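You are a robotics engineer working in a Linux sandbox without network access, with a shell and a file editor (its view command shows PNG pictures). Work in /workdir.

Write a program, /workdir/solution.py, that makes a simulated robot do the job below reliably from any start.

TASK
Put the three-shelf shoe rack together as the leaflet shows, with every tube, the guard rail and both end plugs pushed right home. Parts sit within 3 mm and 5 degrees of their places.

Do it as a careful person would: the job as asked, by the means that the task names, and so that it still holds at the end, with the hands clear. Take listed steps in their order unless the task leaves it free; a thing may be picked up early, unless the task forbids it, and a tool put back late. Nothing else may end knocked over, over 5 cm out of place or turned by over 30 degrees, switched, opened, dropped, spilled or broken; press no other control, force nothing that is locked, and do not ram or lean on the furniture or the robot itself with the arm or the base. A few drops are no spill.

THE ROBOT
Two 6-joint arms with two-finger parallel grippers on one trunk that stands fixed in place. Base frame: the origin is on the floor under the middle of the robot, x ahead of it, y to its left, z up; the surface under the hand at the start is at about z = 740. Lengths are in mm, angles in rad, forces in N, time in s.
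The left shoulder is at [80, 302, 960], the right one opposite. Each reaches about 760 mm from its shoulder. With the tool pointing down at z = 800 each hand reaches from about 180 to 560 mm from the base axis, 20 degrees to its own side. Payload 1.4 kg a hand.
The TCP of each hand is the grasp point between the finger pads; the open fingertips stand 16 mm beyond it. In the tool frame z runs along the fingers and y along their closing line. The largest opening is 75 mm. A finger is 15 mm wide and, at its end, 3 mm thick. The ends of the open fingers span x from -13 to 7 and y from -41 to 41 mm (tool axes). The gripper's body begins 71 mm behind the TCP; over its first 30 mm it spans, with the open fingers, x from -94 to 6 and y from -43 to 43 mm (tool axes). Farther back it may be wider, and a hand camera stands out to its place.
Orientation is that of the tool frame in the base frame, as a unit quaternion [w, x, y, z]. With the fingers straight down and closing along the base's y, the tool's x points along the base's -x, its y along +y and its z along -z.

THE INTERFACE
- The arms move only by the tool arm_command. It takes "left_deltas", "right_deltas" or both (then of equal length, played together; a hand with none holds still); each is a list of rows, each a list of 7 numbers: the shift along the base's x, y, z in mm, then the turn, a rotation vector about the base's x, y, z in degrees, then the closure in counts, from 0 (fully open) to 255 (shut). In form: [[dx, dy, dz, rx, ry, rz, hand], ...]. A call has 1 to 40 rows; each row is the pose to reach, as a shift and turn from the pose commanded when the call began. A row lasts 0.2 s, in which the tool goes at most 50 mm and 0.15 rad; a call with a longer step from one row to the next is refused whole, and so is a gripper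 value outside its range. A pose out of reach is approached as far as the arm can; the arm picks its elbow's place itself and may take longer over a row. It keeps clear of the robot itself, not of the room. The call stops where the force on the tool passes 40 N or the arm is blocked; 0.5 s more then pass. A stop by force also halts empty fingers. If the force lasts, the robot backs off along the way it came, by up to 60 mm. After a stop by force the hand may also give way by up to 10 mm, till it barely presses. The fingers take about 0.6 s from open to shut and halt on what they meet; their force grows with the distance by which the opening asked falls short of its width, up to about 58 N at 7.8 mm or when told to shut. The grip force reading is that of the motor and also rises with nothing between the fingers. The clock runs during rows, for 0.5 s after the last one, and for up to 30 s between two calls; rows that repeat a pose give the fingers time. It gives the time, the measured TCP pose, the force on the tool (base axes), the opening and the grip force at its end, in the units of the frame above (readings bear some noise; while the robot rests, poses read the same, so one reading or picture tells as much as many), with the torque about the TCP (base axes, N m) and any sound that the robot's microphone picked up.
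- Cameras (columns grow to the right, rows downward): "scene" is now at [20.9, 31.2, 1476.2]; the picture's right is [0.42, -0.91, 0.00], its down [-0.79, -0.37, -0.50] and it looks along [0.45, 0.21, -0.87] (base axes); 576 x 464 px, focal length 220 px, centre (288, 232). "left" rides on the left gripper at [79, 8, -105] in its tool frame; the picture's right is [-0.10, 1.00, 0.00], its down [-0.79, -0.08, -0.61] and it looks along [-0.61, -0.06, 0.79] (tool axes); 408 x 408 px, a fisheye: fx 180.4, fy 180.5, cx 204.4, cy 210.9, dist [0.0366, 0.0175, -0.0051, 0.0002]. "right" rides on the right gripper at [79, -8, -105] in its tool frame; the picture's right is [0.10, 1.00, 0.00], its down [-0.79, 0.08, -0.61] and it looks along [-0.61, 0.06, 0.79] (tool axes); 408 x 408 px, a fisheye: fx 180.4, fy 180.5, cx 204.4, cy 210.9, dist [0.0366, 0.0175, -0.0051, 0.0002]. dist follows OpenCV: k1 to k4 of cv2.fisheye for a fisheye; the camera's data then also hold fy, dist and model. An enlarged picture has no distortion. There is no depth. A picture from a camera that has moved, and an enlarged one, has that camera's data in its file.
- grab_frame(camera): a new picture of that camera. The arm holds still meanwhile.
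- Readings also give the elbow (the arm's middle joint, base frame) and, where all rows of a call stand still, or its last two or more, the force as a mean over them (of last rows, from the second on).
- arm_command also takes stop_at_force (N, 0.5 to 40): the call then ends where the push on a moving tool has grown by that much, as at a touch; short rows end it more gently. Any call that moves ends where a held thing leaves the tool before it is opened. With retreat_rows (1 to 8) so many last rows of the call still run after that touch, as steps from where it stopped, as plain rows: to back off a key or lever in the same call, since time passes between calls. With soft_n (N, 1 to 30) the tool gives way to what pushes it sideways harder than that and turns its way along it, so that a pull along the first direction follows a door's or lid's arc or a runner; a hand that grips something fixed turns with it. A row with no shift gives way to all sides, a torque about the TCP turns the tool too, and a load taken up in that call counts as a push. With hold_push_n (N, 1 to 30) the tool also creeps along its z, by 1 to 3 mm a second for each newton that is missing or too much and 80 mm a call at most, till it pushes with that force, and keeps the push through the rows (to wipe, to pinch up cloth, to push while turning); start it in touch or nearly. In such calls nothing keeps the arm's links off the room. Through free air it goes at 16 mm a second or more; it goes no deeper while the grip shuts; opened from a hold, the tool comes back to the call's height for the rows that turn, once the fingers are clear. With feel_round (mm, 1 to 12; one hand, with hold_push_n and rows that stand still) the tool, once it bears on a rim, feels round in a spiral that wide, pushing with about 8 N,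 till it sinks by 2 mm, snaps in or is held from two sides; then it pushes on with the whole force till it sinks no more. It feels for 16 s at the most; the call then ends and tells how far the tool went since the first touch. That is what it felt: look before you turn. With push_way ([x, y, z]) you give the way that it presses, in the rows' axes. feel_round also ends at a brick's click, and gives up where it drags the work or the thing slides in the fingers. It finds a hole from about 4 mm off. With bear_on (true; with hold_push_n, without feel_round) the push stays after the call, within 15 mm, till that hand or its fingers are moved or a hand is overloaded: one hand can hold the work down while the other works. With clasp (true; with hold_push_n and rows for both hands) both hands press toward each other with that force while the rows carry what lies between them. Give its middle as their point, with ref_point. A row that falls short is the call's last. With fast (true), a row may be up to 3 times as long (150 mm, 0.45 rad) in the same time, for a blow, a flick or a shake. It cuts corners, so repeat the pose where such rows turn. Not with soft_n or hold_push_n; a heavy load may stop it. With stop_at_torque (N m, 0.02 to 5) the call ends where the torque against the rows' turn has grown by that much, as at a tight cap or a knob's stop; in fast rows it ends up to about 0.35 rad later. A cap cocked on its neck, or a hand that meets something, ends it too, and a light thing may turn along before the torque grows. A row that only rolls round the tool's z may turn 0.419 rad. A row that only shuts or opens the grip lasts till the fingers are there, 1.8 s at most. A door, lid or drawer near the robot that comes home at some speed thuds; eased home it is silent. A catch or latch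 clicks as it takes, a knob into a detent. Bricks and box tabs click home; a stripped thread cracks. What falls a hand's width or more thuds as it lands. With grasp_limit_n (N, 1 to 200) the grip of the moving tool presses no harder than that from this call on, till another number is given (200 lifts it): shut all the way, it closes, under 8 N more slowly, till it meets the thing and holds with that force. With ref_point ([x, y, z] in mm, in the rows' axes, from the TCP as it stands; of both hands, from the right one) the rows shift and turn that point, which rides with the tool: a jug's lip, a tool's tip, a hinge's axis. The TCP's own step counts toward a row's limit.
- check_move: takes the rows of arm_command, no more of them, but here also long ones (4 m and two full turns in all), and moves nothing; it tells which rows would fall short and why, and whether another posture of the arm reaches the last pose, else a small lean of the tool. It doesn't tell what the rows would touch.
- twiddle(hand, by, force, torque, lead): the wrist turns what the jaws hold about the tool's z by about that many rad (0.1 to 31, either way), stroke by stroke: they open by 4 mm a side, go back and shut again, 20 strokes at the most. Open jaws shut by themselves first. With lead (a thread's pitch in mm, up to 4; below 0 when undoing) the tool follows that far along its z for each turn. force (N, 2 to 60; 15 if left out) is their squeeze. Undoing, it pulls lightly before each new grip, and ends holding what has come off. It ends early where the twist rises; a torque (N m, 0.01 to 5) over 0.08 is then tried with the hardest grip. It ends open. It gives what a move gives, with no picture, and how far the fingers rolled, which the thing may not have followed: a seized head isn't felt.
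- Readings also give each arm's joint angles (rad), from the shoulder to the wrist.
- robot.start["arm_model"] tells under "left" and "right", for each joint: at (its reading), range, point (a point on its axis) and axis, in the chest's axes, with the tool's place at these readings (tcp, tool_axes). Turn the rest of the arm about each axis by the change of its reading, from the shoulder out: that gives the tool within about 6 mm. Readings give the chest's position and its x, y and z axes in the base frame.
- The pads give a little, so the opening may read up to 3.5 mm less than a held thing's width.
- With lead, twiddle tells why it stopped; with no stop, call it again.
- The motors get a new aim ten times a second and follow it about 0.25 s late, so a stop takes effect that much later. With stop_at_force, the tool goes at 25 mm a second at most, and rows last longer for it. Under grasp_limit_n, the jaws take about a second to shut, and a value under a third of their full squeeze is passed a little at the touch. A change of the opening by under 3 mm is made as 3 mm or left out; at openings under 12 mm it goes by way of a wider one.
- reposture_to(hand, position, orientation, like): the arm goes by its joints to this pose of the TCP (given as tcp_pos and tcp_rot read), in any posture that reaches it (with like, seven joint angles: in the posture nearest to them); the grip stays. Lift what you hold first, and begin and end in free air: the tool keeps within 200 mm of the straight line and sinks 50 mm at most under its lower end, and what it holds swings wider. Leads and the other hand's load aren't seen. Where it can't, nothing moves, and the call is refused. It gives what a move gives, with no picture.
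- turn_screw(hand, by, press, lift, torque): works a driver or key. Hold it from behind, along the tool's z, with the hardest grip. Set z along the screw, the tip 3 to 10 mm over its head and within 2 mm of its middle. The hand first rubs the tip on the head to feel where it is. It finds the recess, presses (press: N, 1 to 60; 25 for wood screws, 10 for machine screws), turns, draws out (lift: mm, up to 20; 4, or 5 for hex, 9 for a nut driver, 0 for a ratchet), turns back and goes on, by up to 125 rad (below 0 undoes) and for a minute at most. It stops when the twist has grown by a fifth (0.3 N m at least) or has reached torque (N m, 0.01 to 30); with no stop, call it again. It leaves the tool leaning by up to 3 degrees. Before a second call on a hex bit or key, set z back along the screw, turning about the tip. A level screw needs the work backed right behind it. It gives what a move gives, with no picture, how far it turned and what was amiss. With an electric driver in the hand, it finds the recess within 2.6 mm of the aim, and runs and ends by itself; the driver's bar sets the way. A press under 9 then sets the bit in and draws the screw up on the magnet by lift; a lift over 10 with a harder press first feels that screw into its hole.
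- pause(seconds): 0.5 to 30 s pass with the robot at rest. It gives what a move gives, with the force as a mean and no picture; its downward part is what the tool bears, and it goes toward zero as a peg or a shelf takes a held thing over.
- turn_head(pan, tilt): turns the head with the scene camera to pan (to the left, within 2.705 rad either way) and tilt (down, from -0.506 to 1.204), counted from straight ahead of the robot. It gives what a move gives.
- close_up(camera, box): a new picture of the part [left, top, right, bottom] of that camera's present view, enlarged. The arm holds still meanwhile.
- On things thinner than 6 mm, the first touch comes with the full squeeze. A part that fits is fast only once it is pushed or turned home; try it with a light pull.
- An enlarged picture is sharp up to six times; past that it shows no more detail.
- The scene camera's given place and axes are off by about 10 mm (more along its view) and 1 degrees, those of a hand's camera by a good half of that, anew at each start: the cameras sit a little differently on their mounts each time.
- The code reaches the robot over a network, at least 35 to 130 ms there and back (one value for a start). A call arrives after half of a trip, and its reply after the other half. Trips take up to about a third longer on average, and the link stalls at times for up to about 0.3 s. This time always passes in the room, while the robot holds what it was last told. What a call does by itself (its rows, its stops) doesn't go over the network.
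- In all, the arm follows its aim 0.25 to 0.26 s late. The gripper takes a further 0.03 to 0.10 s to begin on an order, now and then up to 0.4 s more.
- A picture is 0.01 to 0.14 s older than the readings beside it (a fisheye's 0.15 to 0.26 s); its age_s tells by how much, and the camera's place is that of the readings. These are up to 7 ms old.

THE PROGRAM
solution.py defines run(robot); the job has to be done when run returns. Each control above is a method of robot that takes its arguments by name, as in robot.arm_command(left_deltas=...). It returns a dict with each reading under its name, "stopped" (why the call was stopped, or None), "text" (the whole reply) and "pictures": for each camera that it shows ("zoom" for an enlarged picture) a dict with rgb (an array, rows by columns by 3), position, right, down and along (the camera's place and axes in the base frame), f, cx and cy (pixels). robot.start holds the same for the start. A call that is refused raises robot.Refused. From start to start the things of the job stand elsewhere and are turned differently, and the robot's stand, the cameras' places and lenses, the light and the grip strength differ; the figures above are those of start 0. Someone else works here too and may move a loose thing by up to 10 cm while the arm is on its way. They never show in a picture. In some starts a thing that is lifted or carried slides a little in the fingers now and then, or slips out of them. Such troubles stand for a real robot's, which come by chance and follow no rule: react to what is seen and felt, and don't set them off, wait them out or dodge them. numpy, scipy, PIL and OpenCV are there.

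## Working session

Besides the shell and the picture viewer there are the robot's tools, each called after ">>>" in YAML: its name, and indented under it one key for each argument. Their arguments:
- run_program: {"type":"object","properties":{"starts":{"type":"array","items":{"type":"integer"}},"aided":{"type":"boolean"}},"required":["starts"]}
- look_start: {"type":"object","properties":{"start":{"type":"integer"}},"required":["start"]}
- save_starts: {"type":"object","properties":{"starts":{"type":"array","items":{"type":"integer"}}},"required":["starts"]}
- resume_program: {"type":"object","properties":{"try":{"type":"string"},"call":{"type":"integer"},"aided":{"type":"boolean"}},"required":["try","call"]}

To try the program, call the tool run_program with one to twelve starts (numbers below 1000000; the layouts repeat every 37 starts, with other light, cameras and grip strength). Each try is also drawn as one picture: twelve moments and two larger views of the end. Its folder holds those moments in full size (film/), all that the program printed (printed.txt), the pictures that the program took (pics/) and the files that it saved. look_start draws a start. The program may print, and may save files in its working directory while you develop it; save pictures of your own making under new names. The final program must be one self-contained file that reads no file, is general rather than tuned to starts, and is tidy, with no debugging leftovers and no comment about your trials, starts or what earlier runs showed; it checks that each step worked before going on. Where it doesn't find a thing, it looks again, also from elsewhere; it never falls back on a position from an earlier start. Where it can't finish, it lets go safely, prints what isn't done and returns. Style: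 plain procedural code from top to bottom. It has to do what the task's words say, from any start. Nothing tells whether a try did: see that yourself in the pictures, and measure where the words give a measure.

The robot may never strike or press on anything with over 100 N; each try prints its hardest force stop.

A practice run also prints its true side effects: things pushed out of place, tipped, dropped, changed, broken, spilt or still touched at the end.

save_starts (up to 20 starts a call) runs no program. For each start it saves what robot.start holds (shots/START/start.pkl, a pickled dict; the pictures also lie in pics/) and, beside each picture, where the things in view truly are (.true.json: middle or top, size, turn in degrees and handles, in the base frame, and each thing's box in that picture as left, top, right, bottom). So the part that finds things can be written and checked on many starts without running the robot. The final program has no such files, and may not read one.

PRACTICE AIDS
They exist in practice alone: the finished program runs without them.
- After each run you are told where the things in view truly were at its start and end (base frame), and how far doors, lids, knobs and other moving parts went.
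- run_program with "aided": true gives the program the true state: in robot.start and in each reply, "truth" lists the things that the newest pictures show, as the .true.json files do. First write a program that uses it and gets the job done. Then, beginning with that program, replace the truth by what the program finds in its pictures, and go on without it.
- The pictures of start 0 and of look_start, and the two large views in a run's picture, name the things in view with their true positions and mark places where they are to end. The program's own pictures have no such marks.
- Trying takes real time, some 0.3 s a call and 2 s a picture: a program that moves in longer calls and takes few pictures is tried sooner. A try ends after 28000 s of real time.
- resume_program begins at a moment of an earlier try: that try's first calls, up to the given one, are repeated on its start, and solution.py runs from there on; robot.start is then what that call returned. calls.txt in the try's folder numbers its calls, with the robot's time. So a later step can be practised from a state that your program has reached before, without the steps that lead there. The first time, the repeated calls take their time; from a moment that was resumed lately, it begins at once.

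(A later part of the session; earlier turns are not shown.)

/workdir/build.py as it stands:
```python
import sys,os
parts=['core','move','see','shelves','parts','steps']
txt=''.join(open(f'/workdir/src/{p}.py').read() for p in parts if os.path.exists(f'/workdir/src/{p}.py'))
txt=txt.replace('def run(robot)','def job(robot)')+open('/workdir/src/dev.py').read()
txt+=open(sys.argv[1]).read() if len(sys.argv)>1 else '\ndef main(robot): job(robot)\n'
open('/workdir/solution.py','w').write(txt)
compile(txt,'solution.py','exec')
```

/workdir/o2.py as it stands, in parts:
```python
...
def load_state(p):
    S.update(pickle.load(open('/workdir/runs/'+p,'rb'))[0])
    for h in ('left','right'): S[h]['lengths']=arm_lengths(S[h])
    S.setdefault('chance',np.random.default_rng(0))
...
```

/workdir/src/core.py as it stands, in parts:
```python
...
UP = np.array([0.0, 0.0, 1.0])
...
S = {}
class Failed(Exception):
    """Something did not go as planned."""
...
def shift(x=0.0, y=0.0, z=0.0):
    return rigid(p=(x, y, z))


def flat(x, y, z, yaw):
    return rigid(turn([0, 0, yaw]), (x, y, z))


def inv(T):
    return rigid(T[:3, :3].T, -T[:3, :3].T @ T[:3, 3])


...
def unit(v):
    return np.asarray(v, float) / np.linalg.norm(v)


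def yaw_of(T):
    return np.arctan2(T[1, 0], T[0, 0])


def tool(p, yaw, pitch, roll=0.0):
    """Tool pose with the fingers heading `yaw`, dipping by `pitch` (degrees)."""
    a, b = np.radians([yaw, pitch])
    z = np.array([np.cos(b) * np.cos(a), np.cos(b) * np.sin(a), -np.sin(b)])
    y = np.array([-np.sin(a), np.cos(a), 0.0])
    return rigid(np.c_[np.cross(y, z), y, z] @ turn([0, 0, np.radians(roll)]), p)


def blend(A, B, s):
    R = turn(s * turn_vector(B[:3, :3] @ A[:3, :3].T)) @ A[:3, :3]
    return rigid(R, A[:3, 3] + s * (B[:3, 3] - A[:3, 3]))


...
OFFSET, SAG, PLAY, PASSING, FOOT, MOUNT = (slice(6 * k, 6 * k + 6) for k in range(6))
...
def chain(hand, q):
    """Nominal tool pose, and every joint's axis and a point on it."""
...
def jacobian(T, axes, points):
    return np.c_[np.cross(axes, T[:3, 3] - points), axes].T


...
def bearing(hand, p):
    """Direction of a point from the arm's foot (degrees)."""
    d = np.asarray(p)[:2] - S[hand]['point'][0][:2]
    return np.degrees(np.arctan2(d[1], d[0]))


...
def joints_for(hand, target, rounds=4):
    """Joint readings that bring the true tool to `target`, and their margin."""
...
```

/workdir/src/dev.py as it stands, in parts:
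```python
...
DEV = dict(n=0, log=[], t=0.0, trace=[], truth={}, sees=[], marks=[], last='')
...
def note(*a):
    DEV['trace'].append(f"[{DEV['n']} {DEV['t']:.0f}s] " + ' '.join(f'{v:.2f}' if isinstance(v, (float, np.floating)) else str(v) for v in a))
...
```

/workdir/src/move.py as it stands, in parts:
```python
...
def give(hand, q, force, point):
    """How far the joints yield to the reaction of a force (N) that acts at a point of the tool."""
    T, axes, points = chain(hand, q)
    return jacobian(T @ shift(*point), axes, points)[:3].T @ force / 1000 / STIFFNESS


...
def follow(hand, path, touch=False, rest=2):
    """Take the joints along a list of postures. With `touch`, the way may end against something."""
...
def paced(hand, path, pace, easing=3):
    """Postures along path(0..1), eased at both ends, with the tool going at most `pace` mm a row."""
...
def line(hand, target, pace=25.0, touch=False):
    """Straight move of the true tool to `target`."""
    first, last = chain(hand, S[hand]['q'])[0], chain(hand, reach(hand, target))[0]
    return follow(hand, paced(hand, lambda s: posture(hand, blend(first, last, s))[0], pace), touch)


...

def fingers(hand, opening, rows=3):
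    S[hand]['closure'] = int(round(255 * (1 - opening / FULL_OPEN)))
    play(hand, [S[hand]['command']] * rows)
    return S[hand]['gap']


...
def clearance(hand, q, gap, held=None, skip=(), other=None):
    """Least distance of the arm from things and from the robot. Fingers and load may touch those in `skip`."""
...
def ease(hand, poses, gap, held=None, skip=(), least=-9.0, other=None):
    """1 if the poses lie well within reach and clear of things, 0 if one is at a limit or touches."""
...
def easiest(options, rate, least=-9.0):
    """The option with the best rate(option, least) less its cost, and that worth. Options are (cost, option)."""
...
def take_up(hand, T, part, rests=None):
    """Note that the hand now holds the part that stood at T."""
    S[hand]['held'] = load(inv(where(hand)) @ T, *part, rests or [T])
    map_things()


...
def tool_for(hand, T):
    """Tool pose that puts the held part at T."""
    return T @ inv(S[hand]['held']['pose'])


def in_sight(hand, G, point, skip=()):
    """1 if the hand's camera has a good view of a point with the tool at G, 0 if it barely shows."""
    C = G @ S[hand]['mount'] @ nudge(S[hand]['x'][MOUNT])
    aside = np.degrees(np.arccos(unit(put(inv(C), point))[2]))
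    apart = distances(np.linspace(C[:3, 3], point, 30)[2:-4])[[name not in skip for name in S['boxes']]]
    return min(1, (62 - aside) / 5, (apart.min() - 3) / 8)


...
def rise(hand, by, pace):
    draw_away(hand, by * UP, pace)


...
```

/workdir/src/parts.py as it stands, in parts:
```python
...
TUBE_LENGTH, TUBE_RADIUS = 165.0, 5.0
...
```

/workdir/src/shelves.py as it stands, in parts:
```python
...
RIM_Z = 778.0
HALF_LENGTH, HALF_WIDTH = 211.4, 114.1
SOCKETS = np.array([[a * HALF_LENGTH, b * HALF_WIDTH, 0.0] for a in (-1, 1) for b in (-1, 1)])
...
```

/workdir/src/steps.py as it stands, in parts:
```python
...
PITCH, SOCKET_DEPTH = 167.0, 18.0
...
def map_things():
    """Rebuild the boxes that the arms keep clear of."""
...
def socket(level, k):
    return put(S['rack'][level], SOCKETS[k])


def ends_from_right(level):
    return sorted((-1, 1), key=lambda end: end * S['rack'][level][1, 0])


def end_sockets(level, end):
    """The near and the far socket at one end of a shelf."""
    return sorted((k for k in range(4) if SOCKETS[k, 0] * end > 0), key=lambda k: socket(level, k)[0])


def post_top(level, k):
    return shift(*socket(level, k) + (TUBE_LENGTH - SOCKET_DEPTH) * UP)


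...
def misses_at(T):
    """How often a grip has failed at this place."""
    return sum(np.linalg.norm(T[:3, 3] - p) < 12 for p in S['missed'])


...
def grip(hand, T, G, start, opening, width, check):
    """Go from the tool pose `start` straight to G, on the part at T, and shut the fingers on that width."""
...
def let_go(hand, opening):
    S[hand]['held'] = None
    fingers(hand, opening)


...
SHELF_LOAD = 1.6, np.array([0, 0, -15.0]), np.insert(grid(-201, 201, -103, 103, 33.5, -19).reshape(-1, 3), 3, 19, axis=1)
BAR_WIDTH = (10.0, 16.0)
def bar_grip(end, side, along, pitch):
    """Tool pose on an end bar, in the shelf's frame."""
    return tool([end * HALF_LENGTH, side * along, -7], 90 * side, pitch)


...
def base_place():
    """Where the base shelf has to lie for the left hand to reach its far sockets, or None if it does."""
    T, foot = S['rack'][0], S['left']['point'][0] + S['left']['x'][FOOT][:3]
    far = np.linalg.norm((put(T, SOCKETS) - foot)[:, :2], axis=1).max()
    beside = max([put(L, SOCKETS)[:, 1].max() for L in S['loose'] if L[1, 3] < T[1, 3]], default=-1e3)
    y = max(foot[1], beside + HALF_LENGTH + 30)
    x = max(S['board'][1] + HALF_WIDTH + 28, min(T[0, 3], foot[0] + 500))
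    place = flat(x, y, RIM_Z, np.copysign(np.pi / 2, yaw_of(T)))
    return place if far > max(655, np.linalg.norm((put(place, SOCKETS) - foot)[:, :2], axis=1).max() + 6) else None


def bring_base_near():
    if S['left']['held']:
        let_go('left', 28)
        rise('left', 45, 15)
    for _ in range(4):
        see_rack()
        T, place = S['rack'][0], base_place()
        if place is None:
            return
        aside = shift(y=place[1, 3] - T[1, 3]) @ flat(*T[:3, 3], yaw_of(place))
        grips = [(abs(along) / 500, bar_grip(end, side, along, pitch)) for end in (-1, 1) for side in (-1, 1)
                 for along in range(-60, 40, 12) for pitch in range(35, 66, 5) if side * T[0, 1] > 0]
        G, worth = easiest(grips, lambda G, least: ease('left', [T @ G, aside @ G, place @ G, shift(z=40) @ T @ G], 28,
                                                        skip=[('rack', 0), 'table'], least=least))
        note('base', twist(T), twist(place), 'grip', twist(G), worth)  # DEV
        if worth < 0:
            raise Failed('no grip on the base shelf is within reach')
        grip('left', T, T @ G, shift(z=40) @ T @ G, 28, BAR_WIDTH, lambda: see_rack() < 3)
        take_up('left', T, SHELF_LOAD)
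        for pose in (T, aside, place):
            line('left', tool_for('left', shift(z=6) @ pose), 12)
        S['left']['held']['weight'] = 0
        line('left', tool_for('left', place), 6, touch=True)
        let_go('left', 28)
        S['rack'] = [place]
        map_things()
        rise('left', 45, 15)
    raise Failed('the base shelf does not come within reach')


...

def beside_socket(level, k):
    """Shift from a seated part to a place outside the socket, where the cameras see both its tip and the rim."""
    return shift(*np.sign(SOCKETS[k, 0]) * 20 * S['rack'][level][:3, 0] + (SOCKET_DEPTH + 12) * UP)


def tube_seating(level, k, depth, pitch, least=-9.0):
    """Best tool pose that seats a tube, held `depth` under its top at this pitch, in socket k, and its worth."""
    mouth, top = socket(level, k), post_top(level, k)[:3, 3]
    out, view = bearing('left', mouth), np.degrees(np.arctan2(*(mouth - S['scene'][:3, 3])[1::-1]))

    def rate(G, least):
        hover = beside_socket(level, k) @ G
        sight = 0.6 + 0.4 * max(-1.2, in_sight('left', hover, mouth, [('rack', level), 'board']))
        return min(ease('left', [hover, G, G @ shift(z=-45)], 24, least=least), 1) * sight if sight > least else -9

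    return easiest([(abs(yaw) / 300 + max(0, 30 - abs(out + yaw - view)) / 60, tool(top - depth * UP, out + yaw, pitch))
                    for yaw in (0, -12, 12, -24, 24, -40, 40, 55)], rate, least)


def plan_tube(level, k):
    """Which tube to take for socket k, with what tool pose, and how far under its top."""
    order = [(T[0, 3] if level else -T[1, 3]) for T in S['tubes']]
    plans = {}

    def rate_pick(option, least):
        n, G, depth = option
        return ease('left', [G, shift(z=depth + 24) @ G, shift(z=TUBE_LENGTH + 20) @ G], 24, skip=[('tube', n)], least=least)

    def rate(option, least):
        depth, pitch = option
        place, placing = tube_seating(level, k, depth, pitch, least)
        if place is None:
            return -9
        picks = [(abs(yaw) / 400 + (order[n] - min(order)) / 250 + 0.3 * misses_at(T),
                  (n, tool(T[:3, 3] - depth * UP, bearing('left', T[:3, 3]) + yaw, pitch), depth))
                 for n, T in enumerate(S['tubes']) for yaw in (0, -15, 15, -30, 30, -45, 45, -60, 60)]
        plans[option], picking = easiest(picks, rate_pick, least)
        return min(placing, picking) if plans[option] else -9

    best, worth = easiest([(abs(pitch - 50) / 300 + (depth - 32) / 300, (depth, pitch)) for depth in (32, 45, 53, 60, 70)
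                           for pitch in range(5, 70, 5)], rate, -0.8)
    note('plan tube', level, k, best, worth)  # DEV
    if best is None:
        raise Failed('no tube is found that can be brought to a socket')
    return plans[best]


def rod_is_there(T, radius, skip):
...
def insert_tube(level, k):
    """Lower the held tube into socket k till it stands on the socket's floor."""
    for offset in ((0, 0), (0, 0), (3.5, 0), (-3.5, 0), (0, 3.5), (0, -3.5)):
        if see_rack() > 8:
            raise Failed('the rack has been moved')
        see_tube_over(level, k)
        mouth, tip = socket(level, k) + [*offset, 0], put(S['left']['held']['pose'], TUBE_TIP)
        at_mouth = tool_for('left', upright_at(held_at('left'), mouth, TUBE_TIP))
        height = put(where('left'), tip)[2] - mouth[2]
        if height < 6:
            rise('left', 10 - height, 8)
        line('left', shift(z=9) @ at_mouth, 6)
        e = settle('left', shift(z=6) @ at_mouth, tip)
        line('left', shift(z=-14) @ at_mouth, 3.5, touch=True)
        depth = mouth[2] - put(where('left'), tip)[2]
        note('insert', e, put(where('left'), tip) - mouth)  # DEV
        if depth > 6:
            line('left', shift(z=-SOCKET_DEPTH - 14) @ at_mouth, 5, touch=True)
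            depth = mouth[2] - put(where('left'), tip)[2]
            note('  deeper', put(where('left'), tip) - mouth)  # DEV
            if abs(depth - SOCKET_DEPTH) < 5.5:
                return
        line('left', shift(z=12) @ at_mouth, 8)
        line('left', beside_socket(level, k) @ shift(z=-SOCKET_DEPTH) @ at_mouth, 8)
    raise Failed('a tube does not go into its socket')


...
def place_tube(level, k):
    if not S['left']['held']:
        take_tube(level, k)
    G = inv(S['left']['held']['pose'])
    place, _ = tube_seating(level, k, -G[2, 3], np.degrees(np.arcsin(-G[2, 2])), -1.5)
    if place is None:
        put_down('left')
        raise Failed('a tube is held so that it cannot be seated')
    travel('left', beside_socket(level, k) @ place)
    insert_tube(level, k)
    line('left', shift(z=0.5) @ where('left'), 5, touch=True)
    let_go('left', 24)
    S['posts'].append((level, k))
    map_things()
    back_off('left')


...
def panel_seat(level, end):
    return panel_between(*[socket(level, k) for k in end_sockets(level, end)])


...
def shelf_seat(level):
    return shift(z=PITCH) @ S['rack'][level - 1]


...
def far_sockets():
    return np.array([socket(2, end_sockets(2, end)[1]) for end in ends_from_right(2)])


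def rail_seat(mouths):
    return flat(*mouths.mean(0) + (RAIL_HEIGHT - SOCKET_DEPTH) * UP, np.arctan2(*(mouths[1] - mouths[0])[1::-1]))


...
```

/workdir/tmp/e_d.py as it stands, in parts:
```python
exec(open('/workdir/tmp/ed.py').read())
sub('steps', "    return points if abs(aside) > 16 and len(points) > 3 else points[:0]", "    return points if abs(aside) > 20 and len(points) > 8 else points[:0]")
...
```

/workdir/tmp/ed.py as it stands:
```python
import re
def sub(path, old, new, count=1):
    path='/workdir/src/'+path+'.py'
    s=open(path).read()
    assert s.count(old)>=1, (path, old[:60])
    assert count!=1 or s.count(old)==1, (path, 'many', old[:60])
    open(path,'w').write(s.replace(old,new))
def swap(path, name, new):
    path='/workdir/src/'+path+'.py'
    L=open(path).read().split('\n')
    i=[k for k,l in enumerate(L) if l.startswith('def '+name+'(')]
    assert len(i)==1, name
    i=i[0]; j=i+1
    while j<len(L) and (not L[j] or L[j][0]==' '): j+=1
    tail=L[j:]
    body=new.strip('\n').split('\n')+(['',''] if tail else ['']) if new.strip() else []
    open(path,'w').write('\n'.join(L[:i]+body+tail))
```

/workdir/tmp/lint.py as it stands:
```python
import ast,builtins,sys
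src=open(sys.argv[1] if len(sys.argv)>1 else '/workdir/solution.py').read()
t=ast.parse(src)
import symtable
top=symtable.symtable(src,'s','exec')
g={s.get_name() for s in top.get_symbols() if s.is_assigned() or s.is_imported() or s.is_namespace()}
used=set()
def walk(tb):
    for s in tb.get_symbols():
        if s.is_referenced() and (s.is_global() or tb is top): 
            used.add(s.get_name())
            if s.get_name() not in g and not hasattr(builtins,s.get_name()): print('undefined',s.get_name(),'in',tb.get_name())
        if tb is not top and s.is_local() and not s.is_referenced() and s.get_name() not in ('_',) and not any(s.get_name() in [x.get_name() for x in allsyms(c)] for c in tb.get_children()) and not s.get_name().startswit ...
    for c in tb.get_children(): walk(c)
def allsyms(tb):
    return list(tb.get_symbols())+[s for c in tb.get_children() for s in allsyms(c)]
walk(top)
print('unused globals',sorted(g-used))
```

View /workdir/tmp/a.png

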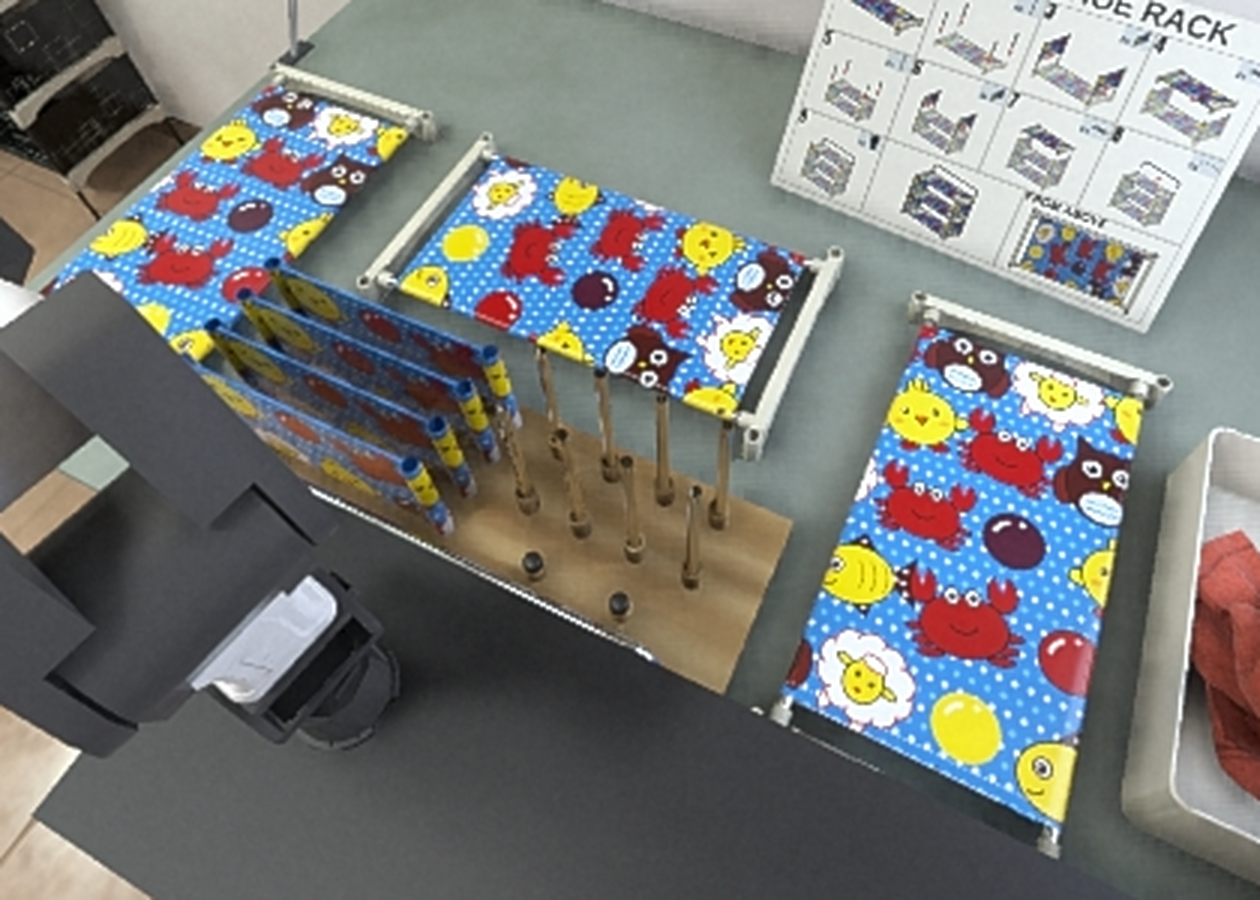

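View /workdir/tmp/b.png

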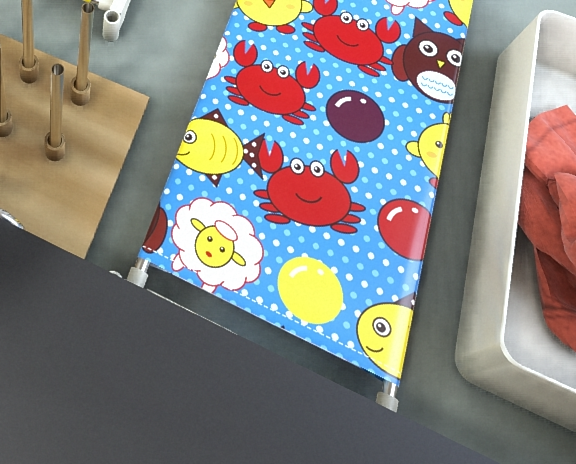

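```bash
cd /workdir && cat > tmp/i2.py <<'EOF'
exec(open('/workdir/o2.py').read())
for run in sys.argv[1:]:
    load_state(run+'/ready.pkl'); T,place=S['rack'][0],base_place()
    print(run,T[:2,3],np.degrees(yaw_of(T)),place[:2,3],S['board'],S['left']['point'][0],S['left']['x'][FOOT][:3]); print(S['left']['range'].T, S['left']['lengths'])
    aside = shift(y=place[1, 3] - T[1, 3]) @ flat(*T[:3, 3], yaw_of(place))
    rows=[]
    for end in (-1,1):
      for along in range(-84,60,12):
        for pitch in range(25,76,5):
            side=np.sign(T[0,1]); G=bar_grip(end,side,along,pitch); r=[]
            for P in (T@G,aside@G,place@G,shift(z=40)@T@G):
                q,m=joints_for('left',P,2); c=clearance('left',q,28,None,[('rack',0),'table']); r.append((m,c,S['nearest']))
            rows.append((min(min(m/0.12,c/18) for m,c,_ in r),end,along,pitch,r))
    for end in (-1,1):
      for w,e,a,p,r in sorted([x for x in rows if x[1]==end],key=lambda x:-x[0])[:4]:
        print(round(w,2),e,a,p,[(round(float(m),2),round(float(c)),n[0],int(n[1])) for m,c,n in r])
EOF
python3 tmp/i2.py 048_start27 048_start25
```

```text
048_start27 [659.8 374.5] -90.82087774922603 [631.12 308.61] (np.float64(310.94965738823805), np.float64(489.0184046797119), np.float64(128.16005727986962), np.float64(612.2036028623634)) [ 59.9 300.  919.1] [ 2.26  6.85 -0.06]
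[[-2.58 -1.54  0.03 -1.54  0.03 -2.06]
 [ 3.02  2.06  3.05  1.54  3.11  2.06]] (np.float64(264.03675880452704), np.float64(252.28250038399412), np.float64(74.03688371934994), np.float64(166.27128435216423), np.float64(43.98104605152042), np.float64(19.991248085099645), np.float64(0.2400033064921434), np.float64(-1.0))
-0.67 -1 12 40 [(-0.0, -12, ('rack', 0), 17), (0.32, -10, ('rack', 0), 17), (0.55, -4, 'board', 17), (-0.02, 22, ('rack', 0), 17)]
-0.67 -1 12 35 [(0.14, -12, ('rack', 0), 17), (0.45, -10, ('rack', 0), 17), (0.68, -4, 'board', 17), (0.13, 10, ('rack', 0), 17)]
-0.68 -1 0 45 [(-0.06, 4, ('rack', 0), 17), (0.27, 4, ('rack', 0), 17), (0.51, -12, ('panel', 2), 17), (-0.08, 15, ('panel', 2), 17)]
-0.73 -1 12 30 [(0.26, -13, ('rack', 0), 17), (0.57, -11, ('rack', 0), 17), (0.79, -11, ('panel', 2), 16), (0.26, -2, ('rack', 0), 17)]
0.11 1 -84 60 [(0.72, 5, ('tube', 6), 17), (0.48, 2, ('loose', 1), 27), (0.7, 3, ('loose', 1), 27), (0.68, 5, ('tube', 6), 17)]
0.1 1 -84 65 [(0.55, 2, ('tube', 6), 17), (0.3, 2, ('loose', 1), 27), (0.54, 3, ('loose', 1), 27), (0.5, 2, ('tube', 6), 17)]
0.06 1 -84 55 [(0.89, 1, ('tube', 6), 16), (0.64, 2, ('loose', 1), 27), (0.86, 3, ('loose', 1), 27), (0.84, 6, ('tube', 6), 19)]
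0.05 1 -36 55 [(0.5, 5, ('tube', 6), 17), (0.25, 1, ('loose', 1), 27), (0.49, 2, ('loose', 1), 27), (0.45, 5, ('tube', 6), 17)]
048_start25 [657.83 366.11] -88.84923720001004 [623.88 304.23] (np.float64(305.73946562541147), np.float64(481.78053508617967), np.float64(116.7938109195477), np.float64(598.2105110484637)) [ 59.9 300.  919.1] [-8.74  4.23 -0.06]
[[-2.58 -1.54  0.03 -1.54  0.03 -2.06]
 [ 3.02  2.06  3.05  1.54  3.11  2.06]] (np.float64(264.0137307035375), np.float64(252.20818781316365), np.float64(73.9988764082121), np.float64(166.3027672127231), np.float64(43.97279238171387), np.float64(19.96246477767715), np.float64(0.24063207286156407), np.float64(-1.0))
-0.65 -1 0 45 [(-0.02, 2, ('rack', 0), 17), (0.2, 0, ('rack', 0), 17), (0.49, -12, ('panel', 2), 17), (-0.05, 16, ('panel', 2), 17)]
-0.82 -1 0 30 [(0.39, -4, 'table', 17), (0.6, -4, ('rack', 0), 17), (0.86, -15, 'board', 17), (0.4, 5, ('rack', 0), 17)]
-0.86 -1 12 35 [(0.17, -12, ('rack', 0), 17), (0.39, -15, ('rack', 0), 17), (0.66, -4, 'board', 17), (0.17, 11, ('rack', 0), 17)]
-0.87 -1 0 40 [(0.13, 0, ('rack', 0), 17), (0.35, -4, ('rack', 0), 17), (0.63, -16, 'board', 17), (0.12, 16, ('panel', 2), 17)]
0.01 1 0 50 [(0.18, 10, ('rack', 0), 17), (0.03, 0, ('loose', 1), 27), (0.33, 0, ('loose', 1), 27), (0.15, 38, ('tube', 4), 17)]
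0.01 1 -12 50 [(0.29, 18, ('rack', 0), 17), (0.14, 0, ('loose', 1), 27), (0.43, 0, ('loose', 1), 27), (0.26, 27, ('tube', 4), 17)]
0.01 1 0 45 [(0.35, 2, ('rack', 0), 17), (0.2, 0, ('loose', 1), 27), (0.49, 0, ('loose', 1), 27), (0.33, 36, ('tube', 4), 17)]
0.01 1 -24 55 [(0.22, 18, ('tube', 4), 17), (0.06, 0, ('loose', 1), 27), (0.36, 0, ('loose', 1), 27), (0.18, 18, ('tube', 4), 17)]
```

```bash
cd /workdir && cat > tmp/e_e.py <<'EOF'
exec(open('/workdir/tmp/ed.py').read())
sub('move', '''def fingers(hand''', '''def bear_down(hand, by):
    """Push straight down, as hard as would take the free tool `by` mm lower. The push stays."""
    q = S[hand]['q']
    step = give(hand, q, -UP, (0, 0, 0))
    step *= -by / (jacobian(*chain(hand, q))[2] @ step)
    follow(hand, paced(hand, lambda s: q + s * step, 6), touch=True)


def fingers(hand''')
sub('steps', '''            line('left', shift(z=-SOCKET_DEPTH - 14) @ at_mouth, 5, touch=True)
''', '''            line('left', shift(z=-SOCKET_DEPTH - 1) @ at_mouth, 5, touch=True)
            bear_down('left', 12)
''')
sub('steps', "x = max(S['board'][1] + HALF_WIDTH + 28, min(T[0, 3], foot[0] + 500))", "x = max(S['board'][1] + HALF_WIDTH + 20, min(T[0, 3], foot[0] + 512))")
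swap('steps', 'bring_base_near', '''
def plan_base(T, place):
    """Grip on the base shelf, and the poses through which it is drawn to `place`, or part of the way there."""
    def rate(option, least):
        G, way = option
        return min(ease('left', [T @ G, shift(z=40) @ T @ G], 28, skip=[('rack', 0), 'table'], least=least),
                   ease('left', [pose @ G for pose in way], 20, skip=[('rack', 0), 'table'], least=least))

    ways = [(1 - share, [flat(T[0, 3], goal[1, 3], RIM_Z, yaw_of(goal)), goal]) for share in (1, 0.7, 0.4) for goal in [blend(T, place, share)]]
    best, worth = easiest([(cost + abs(along) / 500, (bar_grip(end, np.sign(T[0, 1]), along, pitch), way)) for cost, way in ways
                           for end in (-1, 1) for along in range(-84, 40, 12) for pitch in range(35, 66, 5)], rate, -0.8)
    if best is None:
        raise Failed('no grip on the base shelf is within reach')
    note('base', T[:2, 3], place[:2, 3], best[1][1][:2, 3], 'grip', best[0][:2, 3], np.degrees(np.arcsin(-best[0][2, 2])), worth)  # DEV
    return best


def bring_base_near():
    if S['left']['held']:
        let_go('left', 20)
        rise('left', 45, 15)
    for _ in range(5):
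        see_rack()
        T, place = S['rack'][0], base_place()
        if place is None:
            return
        G, way = plan_base(T, place)
        grip('left', T, T @ G, shift(z=40) @ T @ G, 28, BAR_WIDTH, lambda: see_rack() < 3)
        take_up('left', T, SHELF_LOAD)
        for pose in (T, *way):
            line('left', tool_for('left', shift(z=6) @ pose), 12)
        S['left']['held']['weight'] = 0
        line('left', tool_for('left', way[-1]), 6, touch=True)
        let_go('left', 20)
        S['rack'] = way[-1:]
        map_things()
        rise('left', 45, 15)
    raise Failed('the base shelf does not come within reach')
''')
swap('steps', 'beside_socket', '''
def beside_socket(level, k):
    """Shift from a seated part to a place outside the socket, where the cameras see both its tip and the rim."""
    back = (S['left']['point'][0] - socket(level, k)) * [1, 1, 0]
    nearer = unit(back) * np.clip(np.linalg.norm(back) - 680, 0, 10)
    return shift(*np.sign(SOCKETS[k, 0]) * 20 * S['rack'][level][:3, 0] + nearer + (SOCKET_DEPTH + 12) * UP)
''')
swap('steps', 'tube_seating', '''
def turned_to(T, hold, heading):
    """Tool pose on an upright part at T. `hold` is the tool's pose in that part's frame, which is turned to this heading."""
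    return flat(*T[:3, 3], np.radians(heading) - np.arctan2(hold[1, 2], hold[0, 2])) @ hold


def tube_seating(level, k, hold, least):
    """Best tool pose that seats a tube in socket k, with the tool at `hold` in the tube's frame, and its worth."""
    mouth = socket(level, k)
    out, view = bearing('left', mouth), np.degrees(np.arctan2(*(mouth - S['scene'][:3, 3])[1::-1]))

    def rate(G, least):
        hover = beside_socket(level, k) @ G
        sight = 0.6 + 0.4 * max(-1.2, in_sight('left', hover, mouth, [('rack', level), 'board']))
        return min(ease('left', [hover, G, G @ shift(z=-45)], 24, least=least), 1) * sight if sight > least else -9

    return easiest([(abs(yaw) / 300 + max(0, 30 - abs(out + yaw - view)) / 60, turned_to(post_top(level, k), hold, out + yaw))
                    for yaw in (0, -12, 12, -24, 24, -40, 40, 55)], rate, least)
''')
swap('steps', 'plan_tube', '''
def plan_tube(level, k):
    """Which tube to take for socket k, with what tool pose, and how far under its top."""
    order = [(T[0, 3] if level else -T[1, 3]) for T in S['tubes']]
    plans = {}

    def rate_pick(option, least):
        n, G, depth = option
        return ease('left', [G, shift(z=depth + 24) @ G, shift(z=TUBE_LENGTH + 20) @ G], 24, skip=[('tube', n)], least=least)

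    def rate(option, least):
        depth, pitch, short = option
        hold = tool(-depth * UP, 0, pitch) @ shift(z=-short)
        place, placing = tube_seating(level, k, hold, least)
        if place is None:
            return -9
        picks = [(abs(yaw) / 400 + (order[n] - min(order)) / 250 + 0.3 * misses_at(T), (n, turned_to(T, hold, bearing('left', T[:3, 3]) + yaw), depth))
                 for n, T in enumerate(S['tubes']) for yaw in (0, -15, 15, -30, 30, -45, 45, -60, 60)]
        plans[option], picking = easiest(picks, rate_pick, least)
        return min(placing, picking) if plans[option] else -9

    best, worth = easiest([(abs(pitch - 50) / 300 + (depth - 32) / 300 + short / 28, (depth, pitch, short)) for depth in (32, 45, 53, 60, 70)
                           for pitch in range(5, 70, 5) for short in (0, 7)], rate, -0.8)
    note('plan tube', level, k, best, worth)  # DEV
    if best is None:
        raise Failed('no tube is found that can be brought to a socket')
    return plans[best]
''')
sub('steps', '''    G = inv(S['left']['held']['pose'])
    place, _ = tube_seating(level, k, -G[2, 3], np.degrees(np.arcsin(-G[2, 2])), -1.5)
''', '''    place, _ = tube_seating(level, k, inv(S['left']['held']['pose']), -1.5)
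''')
EOF
python3 tmp/e_e.py && python3 tmp/lint.py | grep -v "unused local"
cat > tmp/f12.py <<'EOF'
# plans of all steps from a run's ready state: what run[:dx_M:dy_R] ...
exec(open('/workdir/o2.py').read())
import time
class Done(Exception): pass
def stop(*a): raise Done
lift_shelf=grip=stop
def see_rack(): return 0
def see_loose_shelf(n): return 0
def see_standing_rail(): return 0
what=sys.argv[1]
for spec in sys.argv[2:]:
    run,dx,dxM,dyR,foot=(spec.split(':')+['0']*4)[:5]; dx,dxM,dyR,foot=map(float,(dx,dxM,dyR,foot))
    load_state(run+'/ready.pkl'); DEV['trace']=[]
    S['left']['x'][FOOT][0]+=foot
    for kind in ('panels','tubes','loose','rack'): S[kind]=[shift(x=dx)@T for T in S[kind]]
    S['rail']=shift(x=dx)@S['rail']; S['board']=np.array(S['board'])+[dx,dx,0,0]; S['work']=np.array(S['work'])+[dx,dx,0,0]
    S['rack']=[shift(x=dxM)@S['rack'][0]]; S['loose'][1]=shift(y=dyR)@S['loose'][1]; map_things()
    def attempt(tag,f,*a):
        t=time.time(); DEV['trace']=[]; r=None
        try: r=f(*a)
        except Failed as e: note('FAILED',e)
        except Done: pass
        if tag in what: print('  ',tag,round(time.time()-t,1),*[l[7:] for l in DEV['trace']])
        return r
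    print(spec)
    for _ in range(4):
        pl=base_place()
        if pl is None: break
        r=attempt('b',plan_base,S['rack'][0],pl) if 'b' in what else None
        S['rack']=[r[1][-1] if r else pl]; map_things()
    for level in (0,1):
        for k in [k for end in ends_from_right(level) for k in end_sockets(level, end)[::-1]]:
            r=attempt('t',plan_tube,level,k) if 't' in what else None
            del S['tubes'][r[0] if r else int(np.argmax([T[1,3] for T in S['tubes']]))]; S['posts'].append((level,k)); map_things()
        for end in ends_from_right(level):
            r=attempt('p',plan_panel,panel_seat(level,end)) if 'p' in what else None
            del S['panels'][r[0] if r else 0]; S['walls'].append((level,end)); map_things()
        seat=shelf_seat(level+1)
        if 's' in what: attempt('s',take_shelf,shift(z=SOCKET_DEPTH+30)@seat,seat)
        S['rack'].append(seat); del S['loose'][0]; map_things()
    seat=rail_seat(far_sockets())
    if 'r' in what: attempt('r',take_rail,shift(z=34)@seat,seat)
    x=S['rail'][0,3]+38; S['rail']=None; S['guard']=seat; map_things()
    if 'g' in what:
      for y in (180,260):
        for end in ends_from_right(2): attempt('g',plan_plug,shift(x,y+S['board'][2]-115,778),socket(2,end_sockets(2,end)[0]))
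EOF
nproc; (python3 tmp/f12.py btpsrg 048_start25 > tmp/o1.txt 2>&1 & python3 tmp/f12.py btpsrg 048_start27 > tmp/o2.txt 2>&1 & python3 tmp/f12.py btp 048_start27:0:20:20:-10 > tmp/o3.txt 2>&1 & wait); cat tmp/o1.txt tmp/o2.txt tmp/o3.txt | cut -c1-210
```

```text
unused globals ['_copy', 'go_on', 'knobs', 'run', 'state', 'tr', 'trt']
2
048_start25
   b 2.4 base [657.83 366.11] [615.88 304.23] [615.88 304.23] grip [211.4   0. ] 50.00 0.22
   t 0.5 plan tube 0 3 (45, 25, 0) 0.83
   t 0.3 plan tube 0 2 (32, 60, 0) 0.90
   t 0.4 plan tube 0 1 (32, 20, 0) 0.84
   t 0.4 plan tube 0 0 (32, 50, 0) 0.35
   p 1.0 plan panel 2 55.00 -6.00 [-114.96    0.09  -11.77] 0.43
   p 0.0 plan panel 2 50.00 0.00 [-114.1    0.   -13. ] 0.95
   s 2.5 shelf grip [-211.4   -20.     -7.     -1.79    1.79    0.69] 48.00 0.60
   t 1.9 plan tube 1 3 (45, 10, 0) 0.38
   t 0.0 plan tube 1 2 (32, 45, 0) 0.98
   t 1.4 plan tube 1 1 (45, 10, 0) 0.23
   t 1.5 plan tube 1 0 (32, 50, 0) 0.58
   p 0.9 plan panel 0 25.00 -15.00 [-117.38    0.88  -11.42] 0.11
   p 0.4 plan panel 0 30.00 -6.00 [-115.39    0.14  -49.25] 0.29
   s 3.7 meeting [-211.4   70.    -7. ] [-211.4  -60.    -7. ] [280.   0. 940.] -93.00 0.91
   r 0.2 rail grips [0.   0.   0.   1.66 0.   0.  ] 0.98 [-125.    0.    0.] 50.00 0.76 meeting [-125.    0.    0.] [0. 0. 0.] [340.   0. 980.] 80.00 0.97
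   g 0.1 plan plug 39 0.97
   g 0.1 plan plug 39 0.93
   g 0.1 plan plug 39 0.97
   g 0.1 plan plug 39 0.93
048_start27
   b 2.4 base [659.8 374.5] [623.12 308.61] [634.12 328.38] grip [211.4 -12. ] 55.00 0.25
   b 2.3 base [634.12 328.38] [623.12 308.61] [629.72 320.47] grip [211.4   0. ] 55.00 0.28
   b 2.8 base [629.72 320.47] [623.12 308.61] [623.12 308.61] grip [-211.4   24. ] 50.00 0.30
   t 0.3 plan tube 0 3 (32, 25, 0) 0.88
   t 0.3 plan tube 0 2 (32, 60, 0) 0.89
   t 0.3 plan tube 0 1 (32, 20, 0) 0.84
   t 0.5 plan tube 0 0 (32, 50, 0) 0.42
   p 1.0 plan panel 2 55.00 -11.00 [-115.65    0.3   -10.75] 0.46
   p 0.0 plan panel 2 50.00 0.00 [-114.1    0.   -13. ] 0.95
   s 1.5 shelf grip [-211.4   -20.     -7.     -1.79    1.79    0.69] 48.00 0.75
   t 0.8 plan tube 1 3 (45, 10, 0) 0.61
   t 0.0 plan tube 1 2 (32, 50, 0) 1.00
   t 1.0 plan tube 1 1 (45, 10, 0) 0.48
   t 0.2 plan tube 1 0 (32, 45, 0) 0.88
   p 0.5 plan panel 0 25.00 -15.00 [-117.38    0.88  -11.42] 0.49
   p 0.4 plan panel 0 25.00 -6.00 [-115.45    0.14  -34.37] 0.53
   s 2.8 meeting [-211.4   70.    -7. ] [-211.4  -60.    -7. ] [320.  20. 940.] -100.00 0.95
   r 0.2 rail grips [0.   0.   0.   1.66 0.   0.  ] 0.98 [-125.    0.    0.] 50.00 0.76 meeting [-125.    0.    0.] [0. 0. 0.] [340.   0. 980.] 80.00 0.97
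   g 0.1 plan plug 39 0.97
   g 0.1 plan plug 39 0.93
   g 0.1 plan plug 39 0.97
   g 0.1 plan plug 39 0.93
048_start27:0:20:20:-10
   b 2.2 base [679.8 374.5] [623.12 328.61] [623.12 328.61] grip [211.4 -24. ] 50.00 0.16
   t 0.4 plan tube 0 3 (32, 20, 0) 0.83
   t 0.1 plan tube 0 2 (32, 60, 0) 0.89
   t 0.5 plan tube 0 1 (53, 20, 0) 0.76
   t 0.5 plan tube 0 0 (32, 45, 0) 0.40
   p 1.0 plan panel 2 55.00 -11.00 [-115.65    0.3   -10.75] 0.45
   p 0.1 plan panel 2 50.00 0.00 [-114.1    0.   -13. ] 0.95
   t 1.2 plan tube 1 3 (45, 10, 0) 0.55
   t 0.0 plan tube 1 2 (32, 50, 0) 1.00
   t 2.0 plan tube 1 1 (45, 5, 0) 0.13
   t 0.3 plan tube 1 0 (32, 45, 0) 0.88
   p 0.7 plan panel 0 25.00 -15.00 [-117.38    0.88  -11.42] 0.51
   p 0.5 plan panel 0 25.00 -6.00 [-115.45    0.14  -34.37] 0.03
```

```bash
cd /workdir && python3 build.py && cp -r src src_bak_049
```

```text
(no output)
```

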